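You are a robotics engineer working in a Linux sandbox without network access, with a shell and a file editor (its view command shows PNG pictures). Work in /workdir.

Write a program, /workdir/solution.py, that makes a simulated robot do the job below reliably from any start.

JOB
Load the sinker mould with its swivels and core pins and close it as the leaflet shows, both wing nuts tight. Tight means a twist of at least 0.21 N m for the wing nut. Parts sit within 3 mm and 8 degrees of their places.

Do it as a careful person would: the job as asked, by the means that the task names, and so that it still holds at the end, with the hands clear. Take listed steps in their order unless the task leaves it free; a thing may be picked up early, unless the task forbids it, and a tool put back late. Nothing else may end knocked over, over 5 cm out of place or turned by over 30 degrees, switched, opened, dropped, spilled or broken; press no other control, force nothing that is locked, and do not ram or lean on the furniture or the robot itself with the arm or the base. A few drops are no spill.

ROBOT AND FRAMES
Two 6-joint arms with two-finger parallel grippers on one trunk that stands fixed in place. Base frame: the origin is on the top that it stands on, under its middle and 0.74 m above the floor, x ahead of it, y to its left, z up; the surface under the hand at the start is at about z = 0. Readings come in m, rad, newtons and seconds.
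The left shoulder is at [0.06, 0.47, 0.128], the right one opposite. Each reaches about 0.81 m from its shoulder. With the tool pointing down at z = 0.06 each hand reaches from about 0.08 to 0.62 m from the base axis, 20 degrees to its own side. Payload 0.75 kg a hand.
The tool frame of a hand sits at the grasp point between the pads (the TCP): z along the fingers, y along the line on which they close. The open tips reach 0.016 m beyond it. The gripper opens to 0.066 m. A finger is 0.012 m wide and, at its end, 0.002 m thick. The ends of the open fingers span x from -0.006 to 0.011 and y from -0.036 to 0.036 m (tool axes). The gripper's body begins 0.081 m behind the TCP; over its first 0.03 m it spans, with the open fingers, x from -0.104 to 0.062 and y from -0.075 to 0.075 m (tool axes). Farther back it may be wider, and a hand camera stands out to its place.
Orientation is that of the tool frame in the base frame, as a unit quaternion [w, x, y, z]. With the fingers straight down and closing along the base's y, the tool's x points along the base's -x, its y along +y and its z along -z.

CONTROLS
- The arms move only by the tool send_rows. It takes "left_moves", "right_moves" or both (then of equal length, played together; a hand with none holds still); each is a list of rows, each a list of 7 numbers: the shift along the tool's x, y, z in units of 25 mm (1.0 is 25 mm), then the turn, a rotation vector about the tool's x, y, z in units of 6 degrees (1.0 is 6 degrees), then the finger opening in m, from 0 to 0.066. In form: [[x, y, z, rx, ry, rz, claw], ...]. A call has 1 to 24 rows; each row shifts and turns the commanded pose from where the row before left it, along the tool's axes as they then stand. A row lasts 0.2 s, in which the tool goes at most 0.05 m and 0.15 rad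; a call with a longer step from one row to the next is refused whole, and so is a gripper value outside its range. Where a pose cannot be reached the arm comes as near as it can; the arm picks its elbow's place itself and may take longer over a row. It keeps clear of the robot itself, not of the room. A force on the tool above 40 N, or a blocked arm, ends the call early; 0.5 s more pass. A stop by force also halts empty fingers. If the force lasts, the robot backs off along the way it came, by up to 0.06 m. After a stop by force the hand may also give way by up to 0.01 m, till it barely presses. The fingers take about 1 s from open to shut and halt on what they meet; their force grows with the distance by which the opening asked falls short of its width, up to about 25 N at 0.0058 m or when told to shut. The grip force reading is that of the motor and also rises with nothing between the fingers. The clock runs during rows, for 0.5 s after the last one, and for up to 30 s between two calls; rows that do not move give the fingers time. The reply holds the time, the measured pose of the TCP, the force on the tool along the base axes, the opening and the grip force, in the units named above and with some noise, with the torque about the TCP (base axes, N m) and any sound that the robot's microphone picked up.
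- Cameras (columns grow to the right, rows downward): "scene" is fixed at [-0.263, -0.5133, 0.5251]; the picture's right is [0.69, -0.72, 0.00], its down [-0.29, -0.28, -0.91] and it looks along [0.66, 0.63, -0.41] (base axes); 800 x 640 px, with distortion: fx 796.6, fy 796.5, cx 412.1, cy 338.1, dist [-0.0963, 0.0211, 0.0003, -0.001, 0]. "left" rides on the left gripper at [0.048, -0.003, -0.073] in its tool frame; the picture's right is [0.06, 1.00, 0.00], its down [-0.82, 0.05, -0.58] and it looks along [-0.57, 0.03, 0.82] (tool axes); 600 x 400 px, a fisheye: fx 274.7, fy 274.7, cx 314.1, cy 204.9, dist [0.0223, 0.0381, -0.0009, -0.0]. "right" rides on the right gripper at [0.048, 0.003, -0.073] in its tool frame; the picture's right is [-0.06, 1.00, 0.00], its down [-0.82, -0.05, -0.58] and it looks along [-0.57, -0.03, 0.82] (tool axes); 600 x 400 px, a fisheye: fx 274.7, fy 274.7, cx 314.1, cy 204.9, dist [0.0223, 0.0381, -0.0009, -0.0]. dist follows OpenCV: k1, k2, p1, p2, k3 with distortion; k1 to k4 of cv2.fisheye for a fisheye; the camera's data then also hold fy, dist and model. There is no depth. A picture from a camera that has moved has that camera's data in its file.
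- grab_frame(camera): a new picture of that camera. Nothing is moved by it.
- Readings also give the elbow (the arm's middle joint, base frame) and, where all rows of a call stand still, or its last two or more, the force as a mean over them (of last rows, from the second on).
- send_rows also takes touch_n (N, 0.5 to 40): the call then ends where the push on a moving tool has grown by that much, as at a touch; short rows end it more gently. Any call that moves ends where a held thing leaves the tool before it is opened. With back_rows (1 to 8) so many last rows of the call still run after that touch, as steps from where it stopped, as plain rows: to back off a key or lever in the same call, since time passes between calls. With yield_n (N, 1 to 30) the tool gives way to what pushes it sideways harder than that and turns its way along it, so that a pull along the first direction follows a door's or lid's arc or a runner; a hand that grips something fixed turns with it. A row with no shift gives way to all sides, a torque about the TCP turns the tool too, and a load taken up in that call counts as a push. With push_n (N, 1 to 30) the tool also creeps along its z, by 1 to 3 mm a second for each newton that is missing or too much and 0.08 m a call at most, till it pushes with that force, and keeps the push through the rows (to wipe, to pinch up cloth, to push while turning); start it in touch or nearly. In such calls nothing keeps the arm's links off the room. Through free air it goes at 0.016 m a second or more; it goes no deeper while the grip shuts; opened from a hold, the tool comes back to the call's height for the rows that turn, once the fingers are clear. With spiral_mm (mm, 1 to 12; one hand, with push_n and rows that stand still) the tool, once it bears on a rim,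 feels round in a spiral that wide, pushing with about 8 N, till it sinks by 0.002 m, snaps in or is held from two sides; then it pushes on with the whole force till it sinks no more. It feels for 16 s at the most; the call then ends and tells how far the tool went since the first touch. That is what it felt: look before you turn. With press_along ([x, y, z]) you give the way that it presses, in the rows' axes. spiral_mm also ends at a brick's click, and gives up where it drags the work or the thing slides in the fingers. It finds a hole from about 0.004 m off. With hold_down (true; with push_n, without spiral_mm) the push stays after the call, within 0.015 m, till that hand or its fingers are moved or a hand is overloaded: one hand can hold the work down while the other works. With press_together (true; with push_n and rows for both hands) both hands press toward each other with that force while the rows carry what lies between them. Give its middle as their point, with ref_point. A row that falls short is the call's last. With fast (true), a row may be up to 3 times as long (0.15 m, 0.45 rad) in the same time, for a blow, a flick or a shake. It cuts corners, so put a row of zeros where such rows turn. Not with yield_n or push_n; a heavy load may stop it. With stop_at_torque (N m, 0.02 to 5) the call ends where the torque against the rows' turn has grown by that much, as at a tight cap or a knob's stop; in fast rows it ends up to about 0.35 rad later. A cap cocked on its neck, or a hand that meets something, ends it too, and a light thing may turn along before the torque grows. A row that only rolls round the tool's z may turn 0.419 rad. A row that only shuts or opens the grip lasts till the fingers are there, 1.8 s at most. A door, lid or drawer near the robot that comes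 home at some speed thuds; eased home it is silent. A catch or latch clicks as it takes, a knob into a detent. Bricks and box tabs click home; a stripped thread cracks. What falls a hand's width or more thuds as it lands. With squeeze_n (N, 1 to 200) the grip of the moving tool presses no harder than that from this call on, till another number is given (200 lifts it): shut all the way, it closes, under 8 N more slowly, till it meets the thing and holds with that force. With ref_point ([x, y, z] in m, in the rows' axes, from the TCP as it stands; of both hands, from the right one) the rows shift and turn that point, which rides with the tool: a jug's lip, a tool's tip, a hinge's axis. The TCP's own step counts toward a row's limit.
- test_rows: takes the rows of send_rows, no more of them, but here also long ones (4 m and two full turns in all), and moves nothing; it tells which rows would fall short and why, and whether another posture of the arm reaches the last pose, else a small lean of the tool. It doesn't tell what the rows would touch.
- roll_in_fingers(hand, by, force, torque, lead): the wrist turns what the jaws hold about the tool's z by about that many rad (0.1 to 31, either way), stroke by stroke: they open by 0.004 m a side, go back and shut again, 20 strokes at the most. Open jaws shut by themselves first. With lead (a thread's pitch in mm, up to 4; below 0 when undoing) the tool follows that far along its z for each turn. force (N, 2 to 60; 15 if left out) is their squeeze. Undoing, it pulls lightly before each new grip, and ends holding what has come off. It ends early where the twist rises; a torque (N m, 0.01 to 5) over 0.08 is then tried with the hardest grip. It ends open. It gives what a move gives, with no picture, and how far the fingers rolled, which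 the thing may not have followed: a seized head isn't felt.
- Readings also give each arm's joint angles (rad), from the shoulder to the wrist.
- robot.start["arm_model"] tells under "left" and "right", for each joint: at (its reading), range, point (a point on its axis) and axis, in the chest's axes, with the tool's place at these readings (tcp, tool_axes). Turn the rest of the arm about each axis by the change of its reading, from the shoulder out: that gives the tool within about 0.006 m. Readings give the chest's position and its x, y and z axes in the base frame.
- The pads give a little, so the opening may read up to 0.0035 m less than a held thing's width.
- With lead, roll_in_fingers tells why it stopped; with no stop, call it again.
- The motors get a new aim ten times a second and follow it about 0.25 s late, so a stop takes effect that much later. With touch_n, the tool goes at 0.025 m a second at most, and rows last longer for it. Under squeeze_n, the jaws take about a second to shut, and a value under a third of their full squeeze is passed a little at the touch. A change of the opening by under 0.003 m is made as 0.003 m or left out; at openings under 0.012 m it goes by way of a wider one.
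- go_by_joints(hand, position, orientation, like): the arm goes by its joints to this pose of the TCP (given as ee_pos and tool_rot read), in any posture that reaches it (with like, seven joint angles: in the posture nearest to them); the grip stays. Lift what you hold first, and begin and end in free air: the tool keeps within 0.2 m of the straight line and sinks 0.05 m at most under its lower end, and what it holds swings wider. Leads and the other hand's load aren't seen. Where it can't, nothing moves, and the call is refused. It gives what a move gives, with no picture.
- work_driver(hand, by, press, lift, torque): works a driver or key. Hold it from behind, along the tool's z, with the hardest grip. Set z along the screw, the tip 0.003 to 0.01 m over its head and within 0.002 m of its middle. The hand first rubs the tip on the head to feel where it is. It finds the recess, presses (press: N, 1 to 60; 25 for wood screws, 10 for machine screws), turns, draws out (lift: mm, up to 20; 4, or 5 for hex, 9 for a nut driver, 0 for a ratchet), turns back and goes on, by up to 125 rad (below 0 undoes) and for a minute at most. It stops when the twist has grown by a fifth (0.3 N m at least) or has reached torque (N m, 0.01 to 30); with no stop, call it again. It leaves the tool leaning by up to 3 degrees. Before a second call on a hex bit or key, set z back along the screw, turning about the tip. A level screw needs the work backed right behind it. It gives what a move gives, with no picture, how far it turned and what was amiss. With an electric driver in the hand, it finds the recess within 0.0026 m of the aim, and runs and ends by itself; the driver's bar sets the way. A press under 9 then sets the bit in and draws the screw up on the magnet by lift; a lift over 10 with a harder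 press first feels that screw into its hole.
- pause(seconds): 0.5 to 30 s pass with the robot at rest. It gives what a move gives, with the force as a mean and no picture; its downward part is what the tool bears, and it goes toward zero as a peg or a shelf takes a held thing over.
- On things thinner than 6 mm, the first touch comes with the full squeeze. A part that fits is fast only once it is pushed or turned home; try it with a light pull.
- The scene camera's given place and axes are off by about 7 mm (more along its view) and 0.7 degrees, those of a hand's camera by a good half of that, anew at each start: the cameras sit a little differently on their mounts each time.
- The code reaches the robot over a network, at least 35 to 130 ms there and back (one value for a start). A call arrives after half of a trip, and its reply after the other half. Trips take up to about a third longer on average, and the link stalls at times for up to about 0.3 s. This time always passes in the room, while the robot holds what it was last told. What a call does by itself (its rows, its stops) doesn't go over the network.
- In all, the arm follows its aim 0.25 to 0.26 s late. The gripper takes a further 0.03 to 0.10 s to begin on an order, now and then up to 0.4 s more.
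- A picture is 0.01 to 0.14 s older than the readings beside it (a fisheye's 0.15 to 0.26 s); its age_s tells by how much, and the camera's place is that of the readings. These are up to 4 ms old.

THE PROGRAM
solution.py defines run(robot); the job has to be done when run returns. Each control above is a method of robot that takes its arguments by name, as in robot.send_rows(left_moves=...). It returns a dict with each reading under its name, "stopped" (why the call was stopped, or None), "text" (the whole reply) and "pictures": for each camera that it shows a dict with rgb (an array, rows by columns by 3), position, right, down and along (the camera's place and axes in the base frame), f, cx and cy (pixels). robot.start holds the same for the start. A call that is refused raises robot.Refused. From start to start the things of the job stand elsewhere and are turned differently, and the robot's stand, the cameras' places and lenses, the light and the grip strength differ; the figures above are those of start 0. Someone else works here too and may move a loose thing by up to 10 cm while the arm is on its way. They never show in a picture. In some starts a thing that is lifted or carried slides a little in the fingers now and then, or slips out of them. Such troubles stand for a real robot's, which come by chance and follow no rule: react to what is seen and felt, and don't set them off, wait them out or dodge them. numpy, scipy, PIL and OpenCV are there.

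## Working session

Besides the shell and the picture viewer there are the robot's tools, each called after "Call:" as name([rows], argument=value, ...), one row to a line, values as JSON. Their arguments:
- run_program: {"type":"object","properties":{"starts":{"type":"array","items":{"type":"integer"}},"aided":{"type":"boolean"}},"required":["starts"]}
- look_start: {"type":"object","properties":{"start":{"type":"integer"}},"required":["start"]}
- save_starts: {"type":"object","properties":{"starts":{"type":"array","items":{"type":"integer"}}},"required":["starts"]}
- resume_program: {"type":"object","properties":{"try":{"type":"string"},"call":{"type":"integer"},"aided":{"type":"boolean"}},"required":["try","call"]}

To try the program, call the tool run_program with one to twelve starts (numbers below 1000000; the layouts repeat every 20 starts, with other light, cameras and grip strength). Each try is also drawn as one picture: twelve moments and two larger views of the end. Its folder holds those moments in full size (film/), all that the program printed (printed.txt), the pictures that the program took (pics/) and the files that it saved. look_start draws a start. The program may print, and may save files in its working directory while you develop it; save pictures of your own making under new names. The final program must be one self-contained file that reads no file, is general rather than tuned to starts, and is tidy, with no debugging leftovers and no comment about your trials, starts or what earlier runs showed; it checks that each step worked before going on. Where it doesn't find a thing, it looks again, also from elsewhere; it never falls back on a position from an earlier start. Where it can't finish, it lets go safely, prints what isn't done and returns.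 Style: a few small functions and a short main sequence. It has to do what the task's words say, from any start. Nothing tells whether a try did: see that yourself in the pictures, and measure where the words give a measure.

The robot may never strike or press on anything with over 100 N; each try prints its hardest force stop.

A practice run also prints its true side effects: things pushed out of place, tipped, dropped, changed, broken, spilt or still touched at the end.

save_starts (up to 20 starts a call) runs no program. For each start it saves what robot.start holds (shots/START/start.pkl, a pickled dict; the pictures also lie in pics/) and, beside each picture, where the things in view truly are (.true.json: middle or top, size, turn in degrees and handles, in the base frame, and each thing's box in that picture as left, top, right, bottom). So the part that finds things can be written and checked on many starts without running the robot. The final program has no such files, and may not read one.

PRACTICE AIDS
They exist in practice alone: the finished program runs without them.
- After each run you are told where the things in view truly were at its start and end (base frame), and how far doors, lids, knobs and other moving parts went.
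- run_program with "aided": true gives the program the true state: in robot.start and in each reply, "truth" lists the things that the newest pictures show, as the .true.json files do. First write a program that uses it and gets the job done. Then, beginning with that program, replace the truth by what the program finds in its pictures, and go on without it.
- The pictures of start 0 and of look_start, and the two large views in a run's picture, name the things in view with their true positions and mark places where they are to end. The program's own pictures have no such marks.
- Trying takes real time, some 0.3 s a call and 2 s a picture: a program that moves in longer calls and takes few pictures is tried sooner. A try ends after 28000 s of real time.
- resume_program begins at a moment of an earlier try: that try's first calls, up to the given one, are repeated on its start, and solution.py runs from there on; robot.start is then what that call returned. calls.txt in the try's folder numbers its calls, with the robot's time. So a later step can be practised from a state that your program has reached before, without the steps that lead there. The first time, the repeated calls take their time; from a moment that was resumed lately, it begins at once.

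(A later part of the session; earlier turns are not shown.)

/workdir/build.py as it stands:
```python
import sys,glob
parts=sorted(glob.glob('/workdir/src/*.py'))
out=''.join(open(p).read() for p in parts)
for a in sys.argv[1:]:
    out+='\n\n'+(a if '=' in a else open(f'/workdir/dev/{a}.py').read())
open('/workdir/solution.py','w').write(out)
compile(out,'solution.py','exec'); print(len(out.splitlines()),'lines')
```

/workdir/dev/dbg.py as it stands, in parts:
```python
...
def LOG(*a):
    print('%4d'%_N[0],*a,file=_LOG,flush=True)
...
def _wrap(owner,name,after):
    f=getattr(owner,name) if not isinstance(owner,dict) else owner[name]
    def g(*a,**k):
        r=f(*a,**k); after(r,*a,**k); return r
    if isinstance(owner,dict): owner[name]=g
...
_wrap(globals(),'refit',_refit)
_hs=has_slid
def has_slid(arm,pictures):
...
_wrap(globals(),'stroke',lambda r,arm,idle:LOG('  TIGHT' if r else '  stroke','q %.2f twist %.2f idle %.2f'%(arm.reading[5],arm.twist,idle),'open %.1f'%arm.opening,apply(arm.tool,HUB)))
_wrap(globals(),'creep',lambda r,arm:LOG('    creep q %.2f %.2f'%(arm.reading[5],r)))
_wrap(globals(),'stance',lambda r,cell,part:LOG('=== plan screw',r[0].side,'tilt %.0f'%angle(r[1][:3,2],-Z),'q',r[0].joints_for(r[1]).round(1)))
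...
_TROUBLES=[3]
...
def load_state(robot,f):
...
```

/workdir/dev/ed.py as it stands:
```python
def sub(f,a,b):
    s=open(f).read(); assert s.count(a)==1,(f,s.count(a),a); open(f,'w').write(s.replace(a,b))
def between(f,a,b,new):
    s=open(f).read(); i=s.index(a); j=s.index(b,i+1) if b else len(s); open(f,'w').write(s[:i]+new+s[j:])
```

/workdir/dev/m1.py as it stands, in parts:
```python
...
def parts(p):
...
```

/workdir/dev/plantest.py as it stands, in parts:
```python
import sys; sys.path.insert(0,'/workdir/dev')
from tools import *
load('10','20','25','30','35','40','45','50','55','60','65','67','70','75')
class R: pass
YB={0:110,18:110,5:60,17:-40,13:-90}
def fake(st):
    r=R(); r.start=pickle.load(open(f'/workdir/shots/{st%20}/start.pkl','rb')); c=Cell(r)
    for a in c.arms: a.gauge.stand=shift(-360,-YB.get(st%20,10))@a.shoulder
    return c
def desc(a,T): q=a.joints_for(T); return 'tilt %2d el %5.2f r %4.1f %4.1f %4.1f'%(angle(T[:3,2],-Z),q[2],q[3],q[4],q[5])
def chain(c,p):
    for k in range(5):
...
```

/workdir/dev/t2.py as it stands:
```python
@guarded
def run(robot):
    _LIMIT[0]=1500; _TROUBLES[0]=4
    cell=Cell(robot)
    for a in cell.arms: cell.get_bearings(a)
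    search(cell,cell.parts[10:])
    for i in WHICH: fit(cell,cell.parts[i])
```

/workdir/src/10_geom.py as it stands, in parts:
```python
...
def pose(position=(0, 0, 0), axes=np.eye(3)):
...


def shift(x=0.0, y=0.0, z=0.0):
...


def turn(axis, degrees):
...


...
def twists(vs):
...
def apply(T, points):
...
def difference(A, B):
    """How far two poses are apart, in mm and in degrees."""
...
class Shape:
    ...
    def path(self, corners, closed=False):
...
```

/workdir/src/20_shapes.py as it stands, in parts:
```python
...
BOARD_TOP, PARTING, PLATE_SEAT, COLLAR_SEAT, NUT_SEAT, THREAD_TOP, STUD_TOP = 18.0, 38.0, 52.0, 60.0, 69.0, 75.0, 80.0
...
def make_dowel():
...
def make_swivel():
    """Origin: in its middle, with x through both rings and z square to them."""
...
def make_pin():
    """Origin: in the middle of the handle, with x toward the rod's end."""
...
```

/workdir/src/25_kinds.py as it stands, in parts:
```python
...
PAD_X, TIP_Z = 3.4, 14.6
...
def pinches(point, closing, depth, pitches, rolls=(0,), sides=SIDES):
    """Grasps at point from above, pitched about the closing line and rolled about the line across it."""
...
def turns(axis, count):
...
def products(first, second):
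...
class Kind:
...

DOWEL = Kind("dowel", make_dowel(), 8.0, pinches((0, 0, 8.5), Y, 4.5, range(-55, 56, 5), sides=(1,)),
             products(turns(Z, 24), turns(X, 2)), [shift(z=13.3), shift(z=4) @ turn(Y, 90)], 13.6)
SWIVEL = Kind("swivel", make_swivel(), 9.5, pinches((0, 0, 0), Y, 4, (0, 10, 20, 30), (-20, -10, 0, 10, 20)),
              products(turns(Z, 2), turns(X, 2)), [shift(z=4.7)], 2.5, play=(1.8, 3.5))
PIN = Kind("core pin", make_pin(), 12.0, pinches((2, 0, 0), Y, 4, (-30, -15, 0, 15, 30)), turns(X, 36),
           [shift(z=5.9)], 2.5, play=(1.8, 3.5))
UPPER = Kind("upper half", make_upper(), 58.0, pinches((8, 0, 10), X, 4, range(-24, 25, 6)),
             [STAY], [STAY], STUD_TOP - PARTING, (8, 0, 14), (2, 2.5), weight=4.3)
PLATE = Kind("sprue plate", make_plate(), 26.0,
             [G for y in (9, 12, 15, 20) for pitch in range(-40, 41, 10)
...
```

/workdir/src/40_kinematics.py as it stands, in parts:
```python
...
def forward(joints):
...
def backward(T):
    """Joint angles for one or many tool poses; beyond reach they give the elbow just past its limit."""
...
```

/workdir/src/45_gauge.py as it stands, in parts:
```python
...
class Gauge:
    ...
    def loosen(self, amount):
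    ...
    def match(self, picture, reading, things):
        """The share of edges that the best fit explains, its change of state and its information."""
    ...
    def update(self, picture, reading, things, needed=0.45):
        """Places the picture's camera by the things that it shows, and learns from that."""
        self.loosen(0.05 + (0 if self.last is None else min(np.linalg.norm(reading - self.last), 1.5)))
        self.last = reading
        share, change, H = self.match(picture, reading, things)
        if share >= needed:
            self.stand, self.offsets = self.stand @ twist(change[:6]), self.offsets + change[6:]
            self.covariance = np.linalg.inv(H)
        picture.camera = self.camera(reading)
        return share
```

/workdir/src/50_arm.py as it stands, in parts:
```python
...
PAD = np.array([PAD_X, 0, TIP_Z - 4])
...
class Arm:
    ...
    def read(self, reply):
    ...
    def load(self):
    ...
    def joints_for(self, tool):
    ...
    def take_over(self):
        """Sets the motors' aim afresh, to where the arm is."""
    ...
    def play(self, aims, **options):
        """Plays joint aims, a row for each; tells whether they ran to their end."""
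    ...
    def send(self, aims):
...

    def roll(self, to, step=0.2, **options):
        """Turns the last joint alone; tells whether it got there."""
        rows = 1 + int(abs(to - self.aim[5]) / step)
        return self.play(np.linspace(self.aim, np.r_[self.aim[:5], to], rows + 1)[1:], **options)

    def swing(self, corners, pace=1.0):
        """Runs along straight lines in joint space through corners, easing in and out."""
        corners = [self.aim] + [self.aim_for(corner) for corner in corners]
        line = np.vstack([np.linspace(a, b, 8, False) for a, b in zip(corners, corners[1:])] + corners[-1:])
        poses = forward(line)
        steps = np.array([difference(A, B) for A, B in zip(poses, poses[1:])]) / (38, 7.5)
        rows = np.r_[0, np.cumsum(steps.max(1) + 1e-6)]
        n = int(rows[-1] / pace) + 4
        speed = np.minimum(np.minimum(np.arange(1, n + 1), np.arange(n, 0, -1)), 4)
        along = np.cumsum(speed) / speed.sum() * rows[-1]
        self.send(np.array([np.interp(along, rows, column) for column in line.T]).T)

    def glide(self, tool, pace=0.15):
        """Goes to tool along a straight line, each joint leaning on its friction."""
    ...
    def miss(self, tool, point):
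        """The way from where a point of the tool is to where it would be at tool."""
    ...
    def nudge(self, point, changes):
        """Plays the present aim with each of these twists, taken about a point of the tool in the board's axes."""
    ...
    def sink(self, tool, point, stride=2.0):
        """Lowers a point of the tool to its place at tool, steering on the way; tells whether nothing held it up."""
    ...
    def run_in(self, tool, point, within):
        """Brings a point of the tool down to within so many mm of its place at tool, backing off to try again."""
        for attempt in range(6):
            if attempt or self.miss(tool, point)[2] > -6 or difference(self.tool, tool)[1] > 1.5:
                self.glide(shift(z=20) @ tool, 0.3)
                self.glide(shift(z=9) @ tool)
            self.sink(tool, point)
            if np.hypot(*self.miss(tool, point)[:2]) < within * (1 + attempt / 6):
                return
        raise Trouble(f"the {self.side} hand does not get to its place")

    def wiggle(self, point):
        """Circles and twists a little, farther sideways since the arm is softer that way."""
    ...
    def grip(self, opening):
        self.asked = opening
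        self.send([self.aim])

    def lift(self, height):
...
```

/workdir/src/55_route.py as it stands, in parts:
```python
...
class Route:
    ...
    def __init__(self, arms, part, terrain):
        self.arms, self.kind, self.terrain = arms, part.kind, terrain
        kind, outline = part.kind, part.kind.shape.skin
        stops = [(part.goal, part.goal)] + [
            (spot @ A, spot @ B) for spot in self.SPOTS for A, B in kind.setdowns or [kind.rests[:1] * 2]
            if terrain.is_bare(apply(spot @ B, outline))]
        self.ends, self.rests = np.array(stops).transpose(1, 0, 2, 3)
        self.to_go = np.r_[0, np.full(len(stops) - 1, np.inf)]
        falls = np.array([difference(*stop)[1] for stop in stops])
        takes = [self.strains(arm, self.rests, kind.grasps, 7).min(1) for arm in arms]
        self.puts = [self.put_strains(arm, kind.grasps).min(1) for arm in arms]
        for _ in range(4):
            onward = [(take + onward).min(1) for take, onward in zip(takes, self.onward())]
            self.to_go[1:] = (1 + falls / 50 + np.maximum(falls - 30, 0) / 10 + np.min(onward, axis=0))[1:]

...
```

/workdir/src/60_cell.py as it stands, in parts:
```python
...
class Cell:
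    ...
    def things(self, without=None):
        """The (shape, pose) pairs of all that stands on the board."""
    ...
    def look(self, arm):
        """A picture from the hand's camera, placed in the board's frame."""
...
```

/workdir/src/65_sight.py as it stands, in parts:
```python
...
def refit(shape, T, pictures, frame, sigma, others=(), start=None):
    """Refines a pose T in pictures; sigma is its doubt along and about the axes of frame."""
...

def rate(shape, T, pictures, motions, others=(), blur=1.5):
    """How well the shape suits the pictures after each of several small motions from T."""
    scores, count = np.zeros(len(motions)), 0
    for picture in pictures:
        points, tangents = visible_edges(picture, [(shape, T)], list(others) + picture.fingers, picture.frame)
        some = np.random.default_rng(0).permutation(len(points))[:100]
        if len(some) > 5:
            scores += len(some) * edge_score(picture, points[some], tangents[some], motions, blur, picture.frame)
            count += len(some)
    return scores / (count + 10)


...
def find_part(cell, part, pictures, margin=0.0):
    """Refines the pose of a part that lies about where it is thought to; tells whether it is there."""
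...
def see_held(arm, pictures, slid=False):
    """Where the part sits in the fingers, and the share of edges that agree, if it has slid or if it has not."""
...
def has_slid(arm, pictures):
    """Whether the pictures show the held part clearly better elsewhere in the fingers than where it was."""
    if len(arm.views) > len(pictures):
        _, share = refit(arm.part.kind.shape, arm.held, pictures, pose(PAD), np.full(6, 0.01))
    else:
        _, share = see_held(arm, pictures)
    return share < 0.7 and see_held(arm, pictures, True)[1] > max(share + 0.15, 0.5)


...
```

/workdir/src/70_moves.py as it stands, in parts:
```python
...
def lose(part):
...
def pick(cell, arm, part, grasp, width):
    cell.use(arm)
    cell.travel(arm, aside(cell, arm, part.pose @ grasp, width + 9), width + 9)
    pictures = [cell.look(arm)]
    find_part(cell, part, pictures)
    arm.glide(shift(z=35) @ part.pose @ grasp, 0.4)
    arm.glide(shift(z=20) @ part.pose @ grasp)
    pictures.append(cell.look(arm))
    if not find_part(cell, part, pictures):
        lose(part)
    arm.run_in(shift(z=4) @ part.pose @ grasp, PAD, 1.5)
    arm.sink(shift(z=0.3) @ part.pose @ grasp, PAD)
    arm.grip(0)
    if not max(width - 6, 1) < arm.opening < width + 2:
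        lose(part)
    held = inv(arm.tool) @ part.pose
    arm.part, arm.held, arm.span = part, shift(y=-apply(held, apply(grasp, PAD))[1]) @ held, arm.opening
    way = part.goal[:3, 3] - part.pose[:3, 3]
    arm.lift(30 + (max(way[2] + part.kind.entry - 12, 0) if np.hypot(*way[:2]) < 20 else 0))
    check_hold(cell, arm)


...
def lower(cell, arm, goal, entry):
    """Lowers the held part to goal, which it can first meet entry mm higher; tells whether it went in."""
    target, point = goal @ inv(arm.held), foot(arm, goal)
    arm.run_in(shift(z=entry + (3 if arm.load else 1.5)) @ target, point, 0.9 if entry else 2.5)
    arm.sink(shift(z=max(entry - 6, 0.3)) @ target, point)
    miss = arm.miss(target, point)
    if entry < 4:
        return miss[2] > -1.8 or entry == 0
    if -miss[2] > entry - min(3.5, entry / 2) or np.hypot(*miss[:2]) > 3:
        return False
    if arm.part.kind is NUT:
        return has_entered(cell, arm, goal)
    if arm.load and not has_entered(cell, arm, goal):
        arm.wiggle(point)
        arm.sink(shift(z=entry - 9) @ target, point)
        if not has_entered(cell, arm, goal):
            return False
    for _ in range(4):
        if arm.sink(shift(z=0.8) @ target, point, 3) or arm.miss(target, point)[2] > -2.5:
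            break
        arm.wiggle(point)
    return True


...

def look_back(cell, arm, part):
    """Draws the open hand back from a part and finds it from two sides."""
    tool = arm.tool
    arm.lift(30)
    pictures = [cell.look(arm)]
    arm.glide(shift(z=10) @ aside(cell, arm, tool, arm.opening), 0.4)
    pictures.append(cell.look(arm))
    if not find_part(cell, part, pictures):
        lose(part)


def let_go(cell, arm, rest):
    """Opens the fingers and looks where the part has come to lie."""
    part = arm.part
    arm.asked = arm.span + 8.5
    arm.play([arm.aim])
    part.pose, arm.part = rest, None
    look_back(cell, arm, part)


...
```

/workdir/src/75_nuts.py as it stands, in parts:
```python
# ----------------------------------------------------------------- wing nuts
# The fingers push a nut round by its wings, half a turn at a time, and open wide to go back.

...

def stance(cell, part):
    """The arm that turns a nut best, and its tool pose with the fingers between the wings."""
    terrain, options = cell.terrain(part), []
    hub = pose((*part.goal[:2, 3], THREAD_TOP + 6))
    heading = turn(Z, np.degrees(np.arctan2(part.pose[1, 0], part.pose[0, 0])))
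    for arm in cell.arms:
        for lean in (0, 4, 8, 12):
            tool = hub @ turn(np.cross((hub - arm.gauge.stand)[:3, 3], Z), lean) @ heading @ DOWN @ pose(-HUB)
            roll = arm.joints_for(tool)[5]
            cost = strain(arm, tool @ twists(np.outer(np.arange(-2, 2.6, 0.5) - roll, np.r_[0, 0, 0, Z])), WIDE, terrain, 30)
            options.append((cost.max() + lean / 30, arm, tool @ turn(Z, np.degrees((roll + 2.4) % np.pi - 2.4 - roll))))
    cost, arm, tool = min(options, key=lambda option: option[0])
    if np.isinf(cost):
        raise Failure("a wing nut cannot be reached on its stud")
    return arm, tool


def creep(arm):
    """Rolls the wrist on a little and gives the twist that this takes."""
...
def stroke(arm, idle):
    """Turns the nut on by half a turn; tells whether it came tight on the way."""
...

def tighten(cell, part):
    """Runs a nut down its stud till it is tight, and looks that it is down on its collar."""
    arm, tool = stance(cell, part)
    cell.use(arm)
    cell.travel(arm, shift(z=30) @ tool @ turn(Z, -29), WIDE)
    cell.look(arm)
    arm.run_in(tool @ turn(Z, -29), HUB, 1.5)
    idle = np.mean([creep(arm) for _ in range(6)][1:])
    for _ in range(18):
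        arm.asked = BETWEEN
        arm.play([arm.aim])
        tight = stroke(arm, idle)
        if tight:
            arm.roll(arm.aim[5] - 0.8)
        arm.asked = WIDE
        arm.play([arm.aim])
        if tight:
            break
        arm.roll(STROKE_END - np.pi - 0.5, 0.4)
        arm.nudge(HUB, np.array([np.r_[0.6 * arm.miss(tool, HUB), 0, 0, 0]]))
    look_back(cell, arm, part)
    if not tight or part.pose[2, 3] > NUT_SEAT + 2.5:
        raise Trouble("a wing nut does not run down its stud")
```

```bash
cd /workdir
python3 - <<'E'
import sys; sys.path.insert(0,'dev')
from ed import *
f='src/50_arm.py'
between(f,'    def roll(','    def swing','''    def roll(self, to, **options):
        """Rolls the wrist about the line between the middles of the pads; tells whether it got there."""
        way = to - self.aim[5]
        rolls = twists(np.outer(np.linspace(0, way, 2 + int(abs(way) / 0.148))[1:], np.r_[0, 0, 0, Z]))
        return self.play(backward(forward(self.aim) @ shift(PAD_X) @ rolls @ shift(-PAD_X)), **options)

''')
between(f,'        for attempt in range(6):','            if np.hypot','''        lead = np.zeros(3)
        for attempt in range(6):
            if attempt or self.miss(tool, point)[2] > -6 or difference(self.tool, tool)[1] > 1.5:
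                self.glide(pose(lead + 20 * Z) @ tool, 0.3)
                self.glide(pose(lead + 9 * Z) @ tool)
            lead += np.r_[0.6 * self.miss(tool, point)[:2], 1]
            self.sink(tool, point)
''')
sub(f,'''        self.asked = opening
        self.send([self.aim])
''','''        self.asked = opening
        self.play([self.aim])
''')
f='src/70_moves.py'
sub(f,'''    arm.asked = arm.span + 8.5
    arm.play([arm.aim])
''','''    arm.grip(arm.span + 8.5)
''')
sub(f,'''    if not find_part(cell, part, pictures):
        lose(part)
    arm.run_in''','''    if not (find_part(cell, part, pictures) and find_part(cell, copy(part), pictures[1:], -0.15)):
        lose(part)
    arm.run_in''')
sub(f,'''    for _ in range(4):
        if arm.sink(shift(z=0.8) @ target, point, 3) or arm.miss(target, point)[2] > -2.5:
            break
        arm.wiggle(point)
''','''    for attempt in range(7):
        if arm.sink(shift(z=0.8) @ target, point, 3) or arm.miss(target, point)[2] > -2.5:
            break
        if attempt % 2:
            arm.lift(4)
        else:
            arm.wiggle(point)
''')
f='src/45_gauge.py'
sub(f,'''    DRIFT = ''','''    SHOVE = np.r_[10, 10, 0, 0, 0, 0.025, np.zeros(6)]      # by how much the board may have been pushed
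    DRIFT = ''')
sub(f,'''        if share >= needed:
''','''        if share < needed:
            shoved = copy(self)
            shoved.covariance = self.covariance + np.diag(self.SHOVE ** 2)
            fit = shoved.match(picture, reading, things)
            share, change, H = fit if fit[0] > 0.6 else (share, change, H)
        if share >= needed:
''')
f='src/75_nuts.py'
between(f,'# The fingers push','def stance','''# The fingers close on a nut's hub between its wings, turn it by half a turn, and open wide to go back.

LOOSE, WIDE = 16.0, 44.0
HUB = np.array([PAD_X, 0, TIP_Z - 5])       # the point of the tool that stays on the stud's axis
STROKE, STROKE_END, LAST_ROLL = 3.5, 1.9, 2.85
TIGHT = 0.33                                # N m beyond the wrist's own friction


''')
sub(f,'THREAD_TOP + 6','THREAD_TOP + 4')
between(f,'    arm.run_in(tool @ turn','    look_back','''    arm.run_in(tool @ turn(Z, -29), HUB, 1.5)
    arm.swing([arm.joints_for(tool @ turn(Z, -29))])
    idle = np.mean([creep(arm) for _ in range(6)][1:])
    for count in range(18):
        arm.grip(LOOSE if count < 3 and part.pose[2, 3] > THREAD_TOP - 1.5 else 0)
        tight = stroke(arm, idle)
        if tight:
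            arm.roll(arm.reading[5] - 0.1)
        arm.grip(WIDE)
        if tight:
            break
        arm.roll(STROKE_END - STROKE)
        arm.nudge(HUB, np.array([np.r_[0.6 * arm.miss(tool, HUB), 0, 0, 0]]))
''')
open('dev/r2.py','w').write('''@guarded
def run(robot):
    _TROUBLES[0]=3
    cell=load_state(robot,STATE); v=pickle.load(open(VIEW,'rb')); _N[0]=int(VIEW[-8:-4])
    for p,T in zip(cell.parts,v['poses']): p.pose=T
    for a in cell.arms: a.read(dict(robot.start)) if a.side+'_ee_pos' in robot.start else None
    arm=cell.active=cell.arms[v['side']=='right']; arm.part=None; arm.reading=v['reading']; arm.opening=arm.asked=v['opening']
    arm.take_over(); arm.gauge.loosen(5); part=cell.parts[12]
    find_part(cell,part,[cell.look(arm)])
    tighten(cell,part)
''')
sub('dev/dbg.py',"_wrap(globals(),'creep',lambda r,arm:LOG('    creep q %.2f %.2f'%(arm.reading[5],r)))","_wrap(Arm,'roll',lambda r,arm,*a,**k:LOG('    creep q %.2f %.2f'%(arm.reading[5],arm.twist),'aim %.2f open %.1f'%(arm.aim[5],arm.opening),apply(arm.tool,HUB)))")
E
grep -n "copy(part)" src/70_moves.py; ls runs/033_start33/s0*.pkl runs/033_start40/s0*.pkl; sed -n 390,396p runs/033_start33/calls.txt | cut -c1-120
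```

```text
38:    if not (find_part(cell, part, pictures) and find_part(cell, copy(part), pictures[1:], -0.15)):
runs/033_start33/s0110.pkl
runs/033_start33/s0183.pkl
runs/033_start33/s0224.pkl
runs/033_start33/s0269.pkl
runs/033_start33/s0308.pkl
runs/033_start40/s0065.pkl
runs/033_start40/s0112.pkl
runs/033_start40/s0276.pkl
runs/033_start40/s0313.pkl
runs/033_start40/s0374.pkl
390 589.2 s send_rows
391 589.3 s grab_frame
392 591.5 s send_rows
393 591.5 s grab_frame
394 597.0 s send_rows
395 597.1 s grab_frame
396 598.2 s send_rows
```

```bash
cd /workdir && python3 - <<'E'
import sys; sys.path.insert(0,'dev')
from ed import *
f='src/70_moves.py'
sub(f,'''    if not (find_part(cell, part, pictures) and find_part(cell, copy(part), pictures[1:], -0.15)):''','''    if not find_part(cell, part, pictures) or agreement(part.kind.shape, part.pose, pictures[1:], cell.things(part)) < 0.2:''')
f='src/65_sight.py'
sub(f,'def rate(','''def agreement(shape, T, pictures, others=()):
    """The share of the shape's edges that the pictures show when it is left at T."""
    return refit(shape, T, pictures, T, np.full(6, 0.01), others)[1]


def rate(''')
sub(f,'''    if len(arm.views) > len(pictures):
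        _, share = refit(arm.part.kind.shape, arm.held, pictures, pose(PAD), np.full(6, 0.01))
    else:
        _, share = see_held(arm, pictures)
''','''    known = len(arm.views) > len(pictures)
    share = agreement(arm.part.kind.shape, arm.held, pictures) if known else see_held(arm, pictures)[1]
''')
sub('dev/dbg.py',"_hs=has_slid","""_ag=agreement
def agreement(*a):
    d=_DRAW[0]; _DRAW[0]=False; r=_ag(*a); _DRAW[0]=d; LOG('  agree %.2f'%r); return r
_hs=has_slid""")
sub('dev/r2.py',"_N[0]=int(VIEW[-8:-4])","_N[0]=int(VIEW[-8:-4])-1")
E
python3 build.py dbg "STATE='/workdir/runs/033_start33/s0308.pkl';VIEW='/workdir/runs/033_start33/v0393.pkl'" r2 && python3 dev/smoke.py
```

```text
1820 lines
undefined: set()
unknown attrs: set()
unused: {'_PICS'}
```

Call:
resume_program(try="033_start33", call=392)

```text
start 33: the program ran to its end; ended at 835 s after 90 calls; force stops 0; side effects: none; picture: runs/034_start33/film.png
truly, at the start (base frame, m): locating dowel middle [0.445, 0.24, 0.035], turned -90.0 degrees; locating dowel middle [0.445, 0.2, 0.035], turned -90.0 degrees; barrel swivel middle [0.275, 0.165, 0.03], turned -90.0 degrees; barrel swivel middle [0.275, 0.12, 0.03], turned -90.0 degrees; barrel swivel middle [0.275, 0.075, 0.03], turned -90.0 degrees; core pin middle [0.289, -0.255, 0.031], turned -90.0 degrees; core pin middle [0.289, -0.3, 0.031], turned -90.0 degrees; core pin middle [0.289, -0.345, 0.031], turned -90.0 degrees; upper mould half middle [0.37, 0.165, 0.047], turned -90.0 degrees; sprue plate middle [0.455, -0.345, 0.03], turned -90.0 degrees; spacer collar middle [0.469, -0.208, 0.023], turned -155.0 degrees; spacer collar middle [0.382, -0.24, 0.023], turned -78.0 degrees; wing nut middle [0.36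, -0.406, 0.023], turned -4.0 degrees; wing nut middle [0.312, -0.397, 0.023], turned 101.0 degrees; blue fishing t-shirt middle [0.405, -0.609, 0.035], its own corners (two of the hem, then the upper outer ends) [[0.41, -0.528, 0.002], [0.428, -0.604, 0.001], [0.307, -0.625, 0.001], [0.478, -0.548, 0.003]], the middle of its top edge [0.352, -0.701, 0.002], 17% lying open; mould leaflet middle [0.628, -0.131, 0.133], turned -92.0 degrees
truly, at the end (base frame, m): locating dowel middle [0.445, 0.24, 0.035], turned -90.0 degrees; locating dowel middle [0.445, 0.2, 0.035], turned -90.0 degrees; barrel swivel middle [0.275, 0.165, 0.03], turned -90.0 degrees; barrel swivel middle [0.275, 0.12, 0.03], turned -90.0 degrees; barrel swivel middle [0.275, 0.075, 0.03], turned -90.0 degrees; core pin middle [0.289, -0.255, 0.031], turned -90.0 degrees; core pin middle [0.289, -0.3, 0.031], turned -90.0 degrees; core pin middle [0.289, -0.345, 0.031], turned -90.0 degrees; upper mould half middle [0.41, -0.089, 0.059], turned -90.0 degrees; sprue plate middle [0.402, -0.089, 0.056], turned 90.0 degrees; spacer collar middle [0.402, -0.187, 0.065], turned -94.0 degrees; spacer collar middle [0.402, 0.008, 0.064], turned -161.0 degrees; wing nut middle [0.402, 0.009, 0.077], turned -28.0 degrees; wing nut middle [0.312, -0.397, 0.023], turned 101.0 degrees; lower mould half middle [0.393, -0.089, 0.049], turned -90.0 degrees; mould project board middle [0.36, -0.09, 0.017], turned -90.0 degrees
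calls 482 time 1408 cpu 3
```

```bash
cd /workdir && cut -c1-140 runs/034_start33/log.txt | grep -v -E "refit|scan"
```

```text
 394 look left 0.77 tip [  5.1 100.8 149.9] corr [0.85 0.23 1.5 ] open 38.1
 394 === plan screw left tilt 12 q [-0.9  0.7 -0.6 -0.   1.2 -0.9]
 396 look left 0.74 tip [ 46.1  98.  120.4] corr [0.5  0.2  0.64] open 44.1
 397     glide z 98.3 miss [0.21 1.29 0.26] rot [-0.2 -0.1  0.2] push 2.5 
 398     glide z 87.3 miss [-0.03  1.34  1.26] rot [-0.2 -0.1  0.2] push 2.5 
 403     sink z 79.3 miss [ 0.48  0.38 -0.51] rot [ 0.3  0.1 -0.4] push 1.7 True
 405     creep q -1.38 0.12 aim -1.37 open 44.1 [41.61 98.07 76.02]
 406     creep q -1.28 0.09 aim -1.27 open 44.1 [41.4  98.17 76.38]
 407     creep q -1.18 0.04 aim -1.17 open 44.1 [41.32 98.5  76.41]
 408     creep q -1.08 0.08 aim -1.07 open 44.1 [41.36 98.71 76.65]
 409     creep q -0.98 0.09 aim -0.97 open 44.1 [41.27 98.84 79.2 ]
 410     creep q -0.88 0.06 aim -0.87 open 44.1 [42.02 98.52 79.57]
 411     grip (16.0,) -> 16.1 force 0.1
 412     creep q 1.88 0.08 aim 1.89 open 16.4 [43.4  97.   81.03]
 412   stroke q 1.88 twist 0.08 idle 0.07 open 16.4 [43.4  97.   81.03]
 413     grip (44.0,) -> 44.1 force 0.1
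 414     creep q -1.58 -0.02 aim -1.59 open 44.1 [39.81 93.79 78.11]
 416     grip (16.0,) -> 16.1 force 0.0
 417     creep q 1.88 0.14 aim 1.89 open 17.1 [43.8  96.35 84.34]
 417   stroke q 1.88 twist 0.14 idle 0.07 open 17.1 [43.8  96.35 84.34]
 418     grip (44.0,) -> 44.1 force 0.1
 419     creep q -1.58 -0.12 aim -1.59 open 44.1 [42.38 94.71 82.27]
 421     grip (16.0,) -> 16.1 force 0.0
 422     creep q 1.88 0.14 aim 1.89 open 16.1 [46.52 97.91 79.15]
 422   stroke q 1.88 twist 0.14 idle 0.07 open 16.1 [46.52 97.91 79.15]
 423     grip (44.0,) -> 44.1 force 0.1
 424     creep q -1.58 -0.04 aim -1.59 open 44.1 [42.69 96.02 81.08]
 426     grip (0,) -> 12.6 force 26.8
 427     creep q 1.87 0.13 aim 1.89 open 12.3 [44.29 98.63 78.24]
 427   stroke q 1.87 twist 0.13 idle 0.07 open 12.3 [44.29 98.63 78.24]
 428     grip (44.0,) -> 44.1 force 0.0
 429     creep q -1.58 -0.06 aim -1.59 open 44.1 [41.84 97.73 76.21]
 431     grip (0,) -> 12.9 force 27.1
 432     creep q 1.88 0.17 aim 1.89 open 12.3 [44.98 98.99 78.66]
 432   stroke q 1.88 twist 0.17 idle 0.07 open 12.3 [44.98 98.99 78.66]
 433     grip (44.0,) -> 44.1 force 0.0
 434     creep q -1.58 -0.06 aim -1.59 open 44.1 [42.86 96.18 78.73]
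 436     grip (0,) -> 12.9 force 27.4
 437     creep q 1.88 0.11 aim 1.89 open 12.3 [44.98 99.07 78.97]
 437   stroke q 1.88 twist 0.11 idle 0.07 open 12.3 [44.98 99.07 78.97]
 438     grip (44.0,) -> 44.1 force 0.1
 439     creep q -1.57 -0.11 aim -1.59 open 44.1 [42.85 96.81 78.32]
 441     grip (0,) -> 12.9 force 27.6
 442     creep q 1.88 0.12 aim 1.89 open 11.5 [44.68 98.97 81.16]
 442   stroke q 1.88 twist 0.12 idle 0.07 open 11.5 [44.68 98.97 81.16]
 443     grip (44.0,) -> 43.7 force 0.0
 444     creep q -1.58 -0.06 aim -1.59 open 43.7 [44.01 96.83 81.47]
 446     grip (0,) -> 12.9 force 27.4
 447     creep q 1.88 0.15 aim 1.89 open 11.5 [45.1  99.25 80.69]
 447   stroke q 1.88 twist 0.15 idle 0.07 open 11.5 [45.1  99.25 80.69]
 448     grip (44.0,) -> 43.4 force 0.0
 449     creep q -1.57 -0.11 aim -1.59 open 43.4 [42.36 95.75 82.25]
 451     grip (0,) -> 12.9 force 27.5
 452     creep q 1.88 0.11 aim 1.89 open 10.9 [45.04 99.19 81.79]
 452   stroke q 1.88 twist 0.11 idle 0.07 open 10.9 [45.04 99.19 81.79]
 453     grip (44.0,) -> 44.1 force 0.1
 454     creep q -1.58 -0.01 aim -1.59 open 44.1 [42.87 96.76 78.65]
 456     grip (0,) -> 12.9 force 26.7
 457     creep q 1.89 0.12 aim 1.89 open 11.2 [45.02 99.31 81.13]
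 457   stroke q 1.89 twist 0.12 idle 0.07 open 11.2 [45.02 99.31 81.13]
 458     grip (44.0,) -> 44.1 force 0.1
 459     creep q -1.57 -0.14 aim -1.59 open 44.1 [41.94 96.7  77.43]
 461     grip (0,) -> 12.9 force 26.6
 462     creep q 1.88 0.10 aim 1.89 open 10.9 [45.13 99.32 80.84]
 462   stroke q 1.88 twist 0.10 idle 0.07 open 10.9 [45.13 99.32 80.84]
 463     grip (44.0,) -> 44.1 force 0.0
 464     creep q -1.57 -0.10 aim -1.59 open 44.1 [43.89 97.17 80.76]
 466     grip (0,) -> 12.9 force 26.8
 467     creep q 1.89 0.10 aim 1.89 open 10.9 [44.53 99.09 81.25]
 467   stroke q 1.89 twist 0.10 idle 0.07 open 10.9 [44.53 99.09 81.25]
 468     grip (44.0,) -> 43.7 force 0.1
 469     creep q -1.57 -0.06 aim -1.59 open 43.7 [41.43 96.21 78.03]
 471     grip (0,) -> 12.9 force 27.3
 472 STOPPED send_rows stopped in row 11 (left hand): the torque grew by the amount asked; the commanded pose is now the measured one
 473     creep q -0.19 0.04 aim -0.18 open 11.2 [43.02 98.87 78.45]
 474     creep q -0.10 0.35 aim -0.09 open 11.5 [43.13 98.53 78.55]
 475     creep q -0.00 0.42 aim 0.01 open 11.5 [43.09 98.52 78.74]
 476     creep q 0.09 0.50 aim 0.11 open 11.5 [43.07 98.39 78.84]
 476   TIGHT q 0.09 twist 0.50 idle 0.07 open 11.5 [43.07 98.39 78.84]
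 477     creep q 0.00 -0.02 aim -0.01 open 11.2 [43.13 98.53 78.96]
 478     grip (44.0,) -> 44.1 force 0.1
 479     glide z 107.8 miss [ 0.1  -0.58 -0.7 ] rot [-0.2 -0.1  0.1] push -3.1 
 480 look left 0.69 tip [ 41.4  98.8 106.3] corr [-1.13 -0.13 -0.89] open 44.1
 481     glide z 133.4 miss [1.87 0.61 0.3 ] rot [-0.2 -0.2 -0.1] push 0.8 
 482 look left 0.72 tip [ -2.9  98.3 134. ] corr [0.24 0.05 0.27] open 44.1
```

```bash
cd /workdir
python3 - <<'E'
import sys; sys.path.insert(0,'dev')
from ed import *
f='src/75_nuts.py'
sub(f,'''def tighten(''','''def centre(arm, tool):
    for _ in range(4):
        arm.nudge(HUB, np.array([np.r_[0.6 * arm.miss(tool, HUB), 0, 0, 0]]))
        if np.abs(arm.miss(tool, HUB)).max() < 2:
            return


def tighten(''')
sub(f,'''        arm.nudge(HUB, np.array([np.r_[0.6 * arm.miss(tool, HUB), 0, 0, 0]]))
    look_back''','''        centre(arm, tool)
    look_back''')
f='src/25_kinds.py'
between(f,'DOWEL = Kind','UPPER = Kind','''DOWEL = Kind("dowel", make_dowel(), 8.0,
             pinches((0, 0, 8.5), Y, 4.5, range(-40, 41, 5), sides=(1,)) + pinches((0, 0, 7.5), Y, 0.7, (45, 50, 55, 60)),
             products(turns(Z, 24), turns(X, 2)), [shift(z=13.3), shift(z=4) @ turn(Y, 90)], 13.6)
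SWIVEL = Kind("swivel", make_swivel(), 9.5, pinches((0, 0, 0), Y, 4, (0, 10, 20, 30), (-20, -10, 0, 10, 20)),
              products(turns(Z, 2), turns(X, 2)), [shift(z=4.7) @ turn(X, a) for a in (0, -25, 25, -50, 50)], 2.5,
              play=(1.8, 3.5))
PIN = Kind("core pin", make_pin(), 12.0, pinches((2, 0, 0), Y, 4, (-30, -15, 0, 15, 30)), turns(X, 36),
           [shift(z=5.9), shift(z=6.5) @ turn(Y, 4.2)], 2.5, play=(1.8, 3.5))
''')
open('dev/droptest.py','w').write('''import sys; sys.path.insert(0,'/workdir/dev')
from plantest import *
import plantest
for st in map(int,sys.argv[1:]):
    for i,rests in ((0,[1]),(2,[0,1,3]),(5,[0,1]),(10,[1]),(12,[2])):
        for r in rests:
            for xy,yaw in (((0,170),20),((60,-160),100),((120,40),-60),((-60,0),200)):
                c=fake(st); p=c.parts[i]; p.pose=shift(*xy,18)@turn(Z,yaw)@p.kind.rests[r]; print('--',xy,yaw,r); chain(c,p)
''')
E
python3 dev/droptest.py 1 2>&1 | cut -c1-150
```

```text
-- (0, 170) 20 1
the dowel cannot be reached
-- (60, -160) 100 1
dowel       right w8 tilt 35 el -0.62 r -0.4  1.7  2.3 | tilt 55 el -0.23 r -0.7  1.7 -0.8 (-115.0, -100.0, 0) 1.5s
dowel       right w8 tilt  0 el  0.13 r  0.0  1.1  0.1 | tilt  0 el -0.49 r  0.0  1.4  0.8 True 1.5s
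-- (120, 40) -60 1
dowel       left  w8 tilt  0 el -1.10 r -0.0  1.6 -2.9 | tilt  0 el -0.06 r  0.0  1.1 -0.0 (-77.0, 53.0, 90) 1.4s
dowel       left  w8 tilt 17 el  0.25 r -0.2  0.8 -2.4 | tilt 45 el -0.54 r -0.7  0.8  1.1 True 1.3s
-- (-60, 0) 200 1
dowel       right w8 tilt 35 el  0.07 r -0.8  0.8 -1.7 | tilt 55 el  0.01 r  1.1  1.1 -2.0 True 1.3s
-- (0, 170) 20 0
the swivel cannot be reached
-- (60, -160) 100 0
swivel      right w10 tilt  0 el -0.14 r  0.0  1.2 -1.0 | tilt  0 el -0.45 r  0.0  1.3  1.1 (-75.0, 0.0, 0) 0.2s
swivel      left  w10 tilt  0 el -0.32 r  0.0  1.2 -1.1 | tilt  0 el -0.58 r  0.0  1.4 -1.0 True 0.2s
-- (120, 40) -60 0
swivel      left  w10 tilt  0 el -1.10 r  0.0  1.6 -2.9 | tilt  0 el -0.58 r  0.0  1.4 -1.0 True 0.2s
-- (-60, 0) 200 0
swivel      left  w10 tilt  0 el -0.36 r  0.0  1.3 -1.4 | tilt  0 el -0.58 r  0.0  1.4 -1.0 True 0.2s
-- (0, 170) 20 1
the swivel cannot be reached
-- (60, -160) 100 1
swivel      right w10 tilt  0 el -0.14 r -0.0  1.2 -1.1 | tilt 25 el -0.32 r  0.3  0.9  0.7 True 0.3s
-- (120, 40) -60 1
swivel      left  w9 tilt 15 el -0.54 r -0.1  1.1  0.3 | tilt 28 el -1.11 r  0.4  1.8 -1.0 True 0.3s
-- (-60, 0) 200 1
swivel      left  w10 tilt  0 el -0.37 r -0.0  1.3 -1.3 | tilt 25 el -0.10 r -0.4  0.8 -0.5 True 0.3s
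-- (0, 170) 20 3
the swivel cannot be reached
-- (60, -160) 100 3
swivel      right w10 tilt  0 el -0.14 r  0.0  1.2 -1.1 | tilt  0 el  0.07 r  0.0  1.1 -0.0 (-77.0, -103.0, 50) 0.3s
swivel      right w9 tilt  0 el  0.07 r -0.0  1.1  1.0 | tilt  0 el  0.07 r  0.0  1.1 -0.0 (-77.0, -103.0, 118) 0.4s
swivel      right w9 tilt  0 el  0.07 r -0.0  1.1  1.0 | tilt  0 el  0.07 r  0.0  1.1 -0.0 (-77.0, -103.0, 118) 0.4s
swivel      right w9 tilt  0 el  0.07 r -0.0  1.1  1.0 | tilt  0 el  0.07 r  0.0  1.1 -0.0 (-77.0, -103.0, 118) 0.4s
swivel      right w9 tilt  0 el  0.07 r -0.0  1.1  1.0 | tilt  0 el  0.07 r  0.0  1.1 -0.0 (-77.0, -103.0, 118) 0.4s
-- (120, 40) -60 3
swivel      left  w9 tilt 15 el -0.54 r -0.1  1.1  0.3 | tilt  0 el -0.06 r  0.0  1.1 -0.0 (-77.0, 53.0, 52) 0.3s
swivel      left  w9 tilt  0 el -0.06 r -0.0  1.1 -1.1 | tilt  0 el -0.06 r  0.0  1.1 -0.0 (-77.0, 53.0, 118) 0.4s
swivel      left  w9 tilt  0 el -0.06 r -0.0  1.1 -1.1 | tilt  0 el -0.06 r  0.0  1.1 -0.0 (-77.0, 53.0, 118) 0.4s
swivel      left  w9 tilt  0 el -0.06 r -0.0  1.1 -1.1 | tilt  0 el -0.06 r  0.0  1.1 -0.0 (-77.0, 53.0, 118) 0.4s
swivel      left  w9 tilt  0 el -0.06 r -0.0  1.1 -1.1 | tilt  0 el -0.06 r  0.0  1.1 -0.0 (-77.0, 53.0, 118) 0.4s
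-- (-60, 0) 200 3
swivel      left  w10 tilt  0 el -0.37 r  0.0  1.3 -1.3 | tilt  0 el -0.06 r  0.0  1.1 -0.0 (-77.0, 53.0, 50) 0.4s
swivel      left  w9 tilt  0 el -0.06 r -0.0  1.1 -1.1 | tilt  0 el -0.06 r  0.0  1.1 -0.0 (-77.0, 53.0, 118) 0.4s
swivel      left  w9 tilt  0 el -0.06 r -0.0  1.1 -1.1 | tilt  0 el -0.06 r  0.0  1.1 -0.0 (-77.0, 53.0, 118) 0.4s
swivel      left  w9 tilt  0 el -0.06 r -0.0  1.1 -1.1 | tilt  0 el -0.06 r  0.0  1.1 -0.0 (-77.0, 53.0, 118) 0.4s
swivel      left  w9 tilt  0 el -0.06 r -0.0  1.1 -1.1 | tilt  0 el -0.06 r  0.0  1.1 -0.0 (-77.0, 53.0, 118) 0.4s
-- (0, 170) 20 0
the core pin cannot be reached
-- (60, -160) 100 0
core pin    right w12 tilt  0 el -0.13 r  0.0  1.2  2.1 | tilt 10 el -0.44 r  0.1  1.2 -2.2 True 0.2s
-- (120, 40) -60 0
core pin    left  w12 tilt 15 el -0.56 r -0.1  1.1  0.3 | tilt 15 el -0.53 r  0.2  1.2 -1.1 True 0.2s
-- (-60, 0) 200 0
core pin    right w12 tilt  0 el -0.49 r  0.0  1.3  0.8 | tilt 10 el -0.44 r  0.1  1.2 -2.2 True 0.2s
-- (0, 170) 20 1
the core pin cannot be reached
-- (60, -160) 100 1
core pin    right w12 tilt 10 el -0.04 r  0.2  1.0 -1.2 | tilt 15 el -0.47 r -0.2  1.2  1.1 True 0.2s
-- (120, 40) -60 1
core pin    left  w12 tilt 10 el -0.69 r -0.1  1.2  0.3 | tilt 15 el -0.53 r  0.2  1.2 -1.1 True 0.2s
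-- (-60, 0) 200 1
core pin    left  w12 tilt 10 el -0.40 r -0.2  1.3 -1.3 | tilt 15 el -0.50 r  0.2  1.2  2.0 True 0.2s
-- (0, 170) 20 1
the collar cannot be reached
-- (60, -160) 100 1
collar      right w10 tilt  0 el -0.16 r -0.0  1.2  0.5 | tilt  0 el  0.07 r  0.0  1.1 -0.0 (-77.0, -103.0, 90) 0.9s
collar      left  w16 tilt 32 el -0.25 r -0.4  0.7  0.7 | tilt 30 el  0.11 r  0.6  0.9  1.8 True 0.8s
-- (120, 40) -60 1
collar      left  w9 tilt 17 el -0.56 r  0.3  1.1  1.6 | tilt  0 el -0.07 r  0.0  1.1 -0.0 (-77.0, 53.0, 100) 0.8s
collar      left  w16 tilt 22 el  0.28 r -0.3  0.7  0.8 | tilt 40 el -0.36 r  0.7  1.5  1.1 True 0.7s
-- (-60, 0) 200 1
collar      left  w16 tilt 40 el -0.31 r  0.7  1.3 -1.9 | tilt 50 el -0.39 r  0.8  1.6  1.1 True 0.7s
-- (0, 170) 20 2
the wing nut cannot be reached
-- (60, -160) 100 2
wing nut    right w12 tilt 10 el  0.01 r -0.1  0.9 -1.0 | tilt 16 el -0.29 r  0.2  1.0  0.1 (-115.0, 50.0, 118) 4.4s
wing nut    left  w31 tilt 25 el -0.46 r -0.2  1.6 -0.5 | tilt 61 el  0.49 r  1.3  1.2 -2.4 (-114.0, 100.0, 31) 4.3s
wing nut    left  w31 tilt  0 el  0.23 r  0.0  1.0 -1.1 | tilt  0 el -0.35 r  0.0  1.4  0.8 True 4.2s
-- (120, 40) -60 2
wing nut    left  w11 tilt 15 el -0.53 r -0.1  1.1  0.3 | tilt  0 el -0.07 r  0.0  1.1 -0.0 (-73.0, 55.0, 97) 4.0s
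wing nut    left  w31 tilt 25 el -0.62 r  0.2  1.7  0.4 | tilt 61 el  0.49 r  1.3  1.2 -2.4 (-114.0, 100.0, 31) 3.8s
wing nut    left  w31 tilt  0 el  0.23 r  0.0  1.0 -1.1 | tilt  0 el -0.35 r  0.0  1.4  0.8 True 3.8s
-- (-60, 0) 200 2
wing nut    left  w13 tilt  0 el -0.33 r  0.0  1.2 -1.3 | tilt  0 el -0.06 r  0.0  1.1 -0.0 (-81.0, 50.0, 97) 4.1s
wing nut    left  w31 tilt 25 el -0.63 r  0.2  1.7  0.4 | tilt 61 el  0.49 r  1.3  1.2 -2.4 (-114.0, 100.0, 31) 4.0s
wing nut    left  w31 tilt  0 el  0.23 r  0.0  1.0 -1.1 | tilt  0 el -0.35 r  0.0  1.4  0.8 True 4.2s
```

```bash
cd /workdir && python3 - <<'E'
import sys; sys.path.insert(0,'dev')
from ed import *
f='src/25_kinds.py'
sub(f,'(0, 10, 20, 30), (-20, -10, 0, 10, 20)),','(0, 10, 20, 30), range(-50, 51, 10)),')
sub(f,'''2.5,
              play=(1.8, 3.5))
PIN''','''2.5,
              play=(1.8, 3.5), setdowns=[(shift(z=4.7 + drop), shift(z=4.7)) for drop in (0, 3, 6)])
PIN''')
f='src/55_route.py'
sub(f,'''        falls = np.array([difference(*stop)[1] for stop in stops])
''','''        drops, falls = np.array([difference(*stop) for stop in stops]).T
        tolls = 1 + drops / 5 + falls / 100 + np.maximum(falls - 30, 0) / 10
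''')
sub(f,'(1 + falls / 50 + np.maximum(falls - 30, 0) / 10 + np.min(onward, axis=0))[1:]','(tolls + np.min(onward, axis=0))[1:]')
sub('dev/droptest.py','((0,170),20)','((-40,125),20)')
E
python3 dev/droptest.py 1 2>&1 | grep -E "^(swivel|the|--.* 3)" | cut -c1-150; python3 dev/plantest.py 1 | cut -c1-150; python3 build.py dbg full && python3 dev/smoke.py
```

```text
swivel      left  w10 tilt  0 el  0.15 r  0.0  1.0 -1.3 | tilt  0 el -0.58 r  0.0  1.4 -1.0 True 0.7s
swivel      right w10 tilt  0 el -0.14 r  0.0  1.2 -1.0 | tilt  0 el -0.45 r  0.0  1.3  1.1 (-75.0, 0.0, 0) 0.7s
swivel      left  w10 tilt  0 el -0.32 r  0.0  1.2 -1.1 | tilt  0 el -0.58 r  0.0  1.4 -1.0 True 0.7s
swivel      left  w10 tilt  0 el -1.10 r  0.0  1.6 -2.9 | tilt  0 el -0.58 r  0.0  1.4 -1.0 True 0.7s
swivel      left  w10 tilt  0 el -0.36 r  0.0  1.3 -1.4 | tilt  0 el -0.58 r  0.0  1.4 -1.0 True 0.7s
swivel      left  w10 tilt  0 el  0.15 r -0.0  1.0 -1.2 | tilt 25 el -0.25 r  0.2  1.6 -1.1 (-75.0, 100.0, 0) 0.8s
swivel      left  w10 tilt  0 el  0.15 r  0.0  1.0 -1.0 | tilt  0 el -0.58 r  0.0  1.4 -1.0 True 0.7s
swivel      right w10 tilt  0 el -0.14 r -0.0  1.2 -1.1 | tilt 25 el -0.20 r  0.3  0.8  0.8 (-75.0, 50.0, 0) 0.8s
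swivel      left  w10 tilt  0 el -0.07 r  0.0  1.1 -1.1 | tilt  0 el -0.58 r  0.0  1.4 -1.0 True 0.7s
swivel      left  w9 tilt 15 el -0.54 r -0.1  1.1  0.3 | tilt 28 el -0.39 r  0.4  1.6 -1.2 (-75.0, 50.0, 0) 0.8s
swivel      left  w10 tilt  0 el -0.07 r  0.0  1.1 -1.1 | tilt  0 el -0.58 r  0.0  1.4 -1.0 True 0.7s
swivel      left  w10 tilt  0 el -0.37 r -0.0  1.3 -1.3 | tilt 25 el  0.12 r -0.4  0.7 -0.7 (-75.0, 0.0, 0) 0.9s
swivel      left  w10 tilt  0 el -0.32 r  0.0  1.2 -1.1 | tilt  0 el -0.58 r  0.0  1.4 -1.0 True 0.8s
-- (-40, 125) 20 3
swivel      left  w10 tilt  0 el  0.15 r  0.0  1.0 -1.3 | tilt 50 el -0.55 r  0.3  2.0 -1.2 (-115.0, 100.0, 0) 0.8s
swivel      left  w10 tilt  0 el  0.24 r  0.0  1.0 -1.1 | tilt  0 el -0.58 r  0.0  1.4 -1.0 True 0.9s
-- (60, -160) 100 3
swivel      right w10 tilt  0 el -0.14 r  0.0  1.2 -1.0 | tilt 50 el  0.16 r  1.4  0.4 -0.2 (-75.0, 50.0, 0) 0.8s
swivel      left  w10 tilt  0 el -0.07 r  0.0  1.1 -1.1 | tilt  0 el -0.58 r  0.0  1.4 -1.0 True 0.9s
-- (120, 40) -60 3
swivel      left  w10 tilt  0 el -1.10 r -0.0  1.6 -2.9 | tilt 50 el -0.53 r  0.3  2.0  1.9 (-115.0, 100.0, 0) 0.8s
swivel      left  w10 tilt  0 el  0.24 r  0.0  1.0 -1.1 | tilt  0 el -0.58 r  0.0  1.4 -1.0 True 0.8s
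-- (-60, 0) 200 3
swivel      right w10 tilt  0 el -0.47 r  0.0  1.3 -2.4 | tilt 50 el  0.16 r  1.4  0.4 -0.2 (-75.0, 50.0, 0) 0.8s
swivel      left  w10 tilt  0 el -0.07 r  0.0  1.1 -1.1 | tilt  0 el -0.58 r  0.0  1.4 -1.0 True 0.8s
start 1
dowel       left  w8 tilt  0 el  0.13 r  0.0  1.1  0.1 | tilt  0 el -0.26 r  0.0  1.2  0.1 (-115.0, 0.0, 0) 1.5s
dowel       right w8 tilt  0 el -0.38 r  0.0  1.3 -0.1 | tilt  0 el -0.49 r  0.0  1.4  0.8 True 1.5s
dowel       left  w8 tilt  5 el  0.11 r -0.0  1.2 -0.1 | tilt  5 el -0.45 r -0.1  1.4 -1.0 True 1.5s
swivel      left  w10 tilt  0 el  0.39 r  0.0  1.0 -0.9 | tilt  0 el -0.58 r  0.0  1.4 -1.0 True 0.8s
swivel      left  w10 tilt  0 el  0.53 r  0.0  0.9 -0.9 | tilt  0 el -0.41 r  0.0  1.3 -0.9 True 0.8s
swivel      left  w10 tilt  0 el  0.65 r  0.0  0.9 -0.8 | tilt  0 el -0.24 r  0.0  1.2  2.2 True 0.8s
core pin    right w12 tilt 16 el  0.48 r -0.4  0.8  1.4 | tilt 15 el -0.47 r -0.2  1.2  1.1 True 0.2s
core pin    right w12 tilt  1 el  0.51 r -0.0  0.9  0.9 | tilt  0 el -0.53 r  0.0  1.4  0.9 True 0.2s
core pin    right w12 tilt  1 el  0.66 r -0.0  0.9 -2.3 | tilt  0 el -0.34 r  0.0  1.3 -2.2 True 0.2s
upper half  left  w58 tilt 18 el  0.50 r -0.4  0.8  1.4 | tilt 18 el -0.46 r -0.2  1.1  0.8 True 0.1s
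sprue plate right w26 tilt 20 el  0.20 r  0.4  0.9  1.7 | tilt 20 el -0.36 r  0.3  1.1  2.3 True 0.2s
collar      right w16 tilt  0 el -0.07 r  0.0  1.1  2.4 | tilt  0 el -0.46 r  0.0  1.3  0.1 (-75.0, 0.0, 0) 0.7s
collar      left  w16 tilt  0 el -0.34 r  0.0  1.3 -0.1 | tilt  0 el -0.31 r  0.0  1.3  0.8 True 0.7s
collar      right w16 tilt  0 el  0.19 r  0.0  1.0 -0.0 | tilt  0 el -0.41 r  0.0  1.4 -0.7 True 0.8s
wing nut    right w31 tilt 15 el  0.34 r  0.3  1.0  1.1 | tilt 65 el -0.37 r -1.2  1.3  2.0 (-74.0, 50.0, 37) 4.0s
wing nut    left  w31 tilt  0 el -0.08 r  0.0  1.1 -1.1 | tilt  0 el -0.35 r  0.0  1.4  0.8 True 4.1s
wing nut    right w14 tilt 10 el  0.31 r  0.2  1.1  2.4 | tilt  0 el  0.07 r  0.0  1.1 -0.0 (-80.0, -100.0, 67) 3.6s
wing nut    right w31 tilt 25 el  0.48 r  0.5  0.6  2.1 | tilt 61 el  0.40 r -1.3  1.1  2.4 (-74.0, -100.0, 31) 3.1s
wing nut    right w31 tilt  0 el  0.06 r  0.0  1.1  1.0 | tilt  0 el -0.45 r  0.0  1.4 -0.7 True 3.3s
screw left tilt  0 el -0.33 r  0.0  1.4 -0.8
screw right tilt  0 el -0.43 r -0.0  1.4 -2.3
1820 lines
undefined: set()
unknown attrs: set()
unused: {'load_state', '_PICS'}
```

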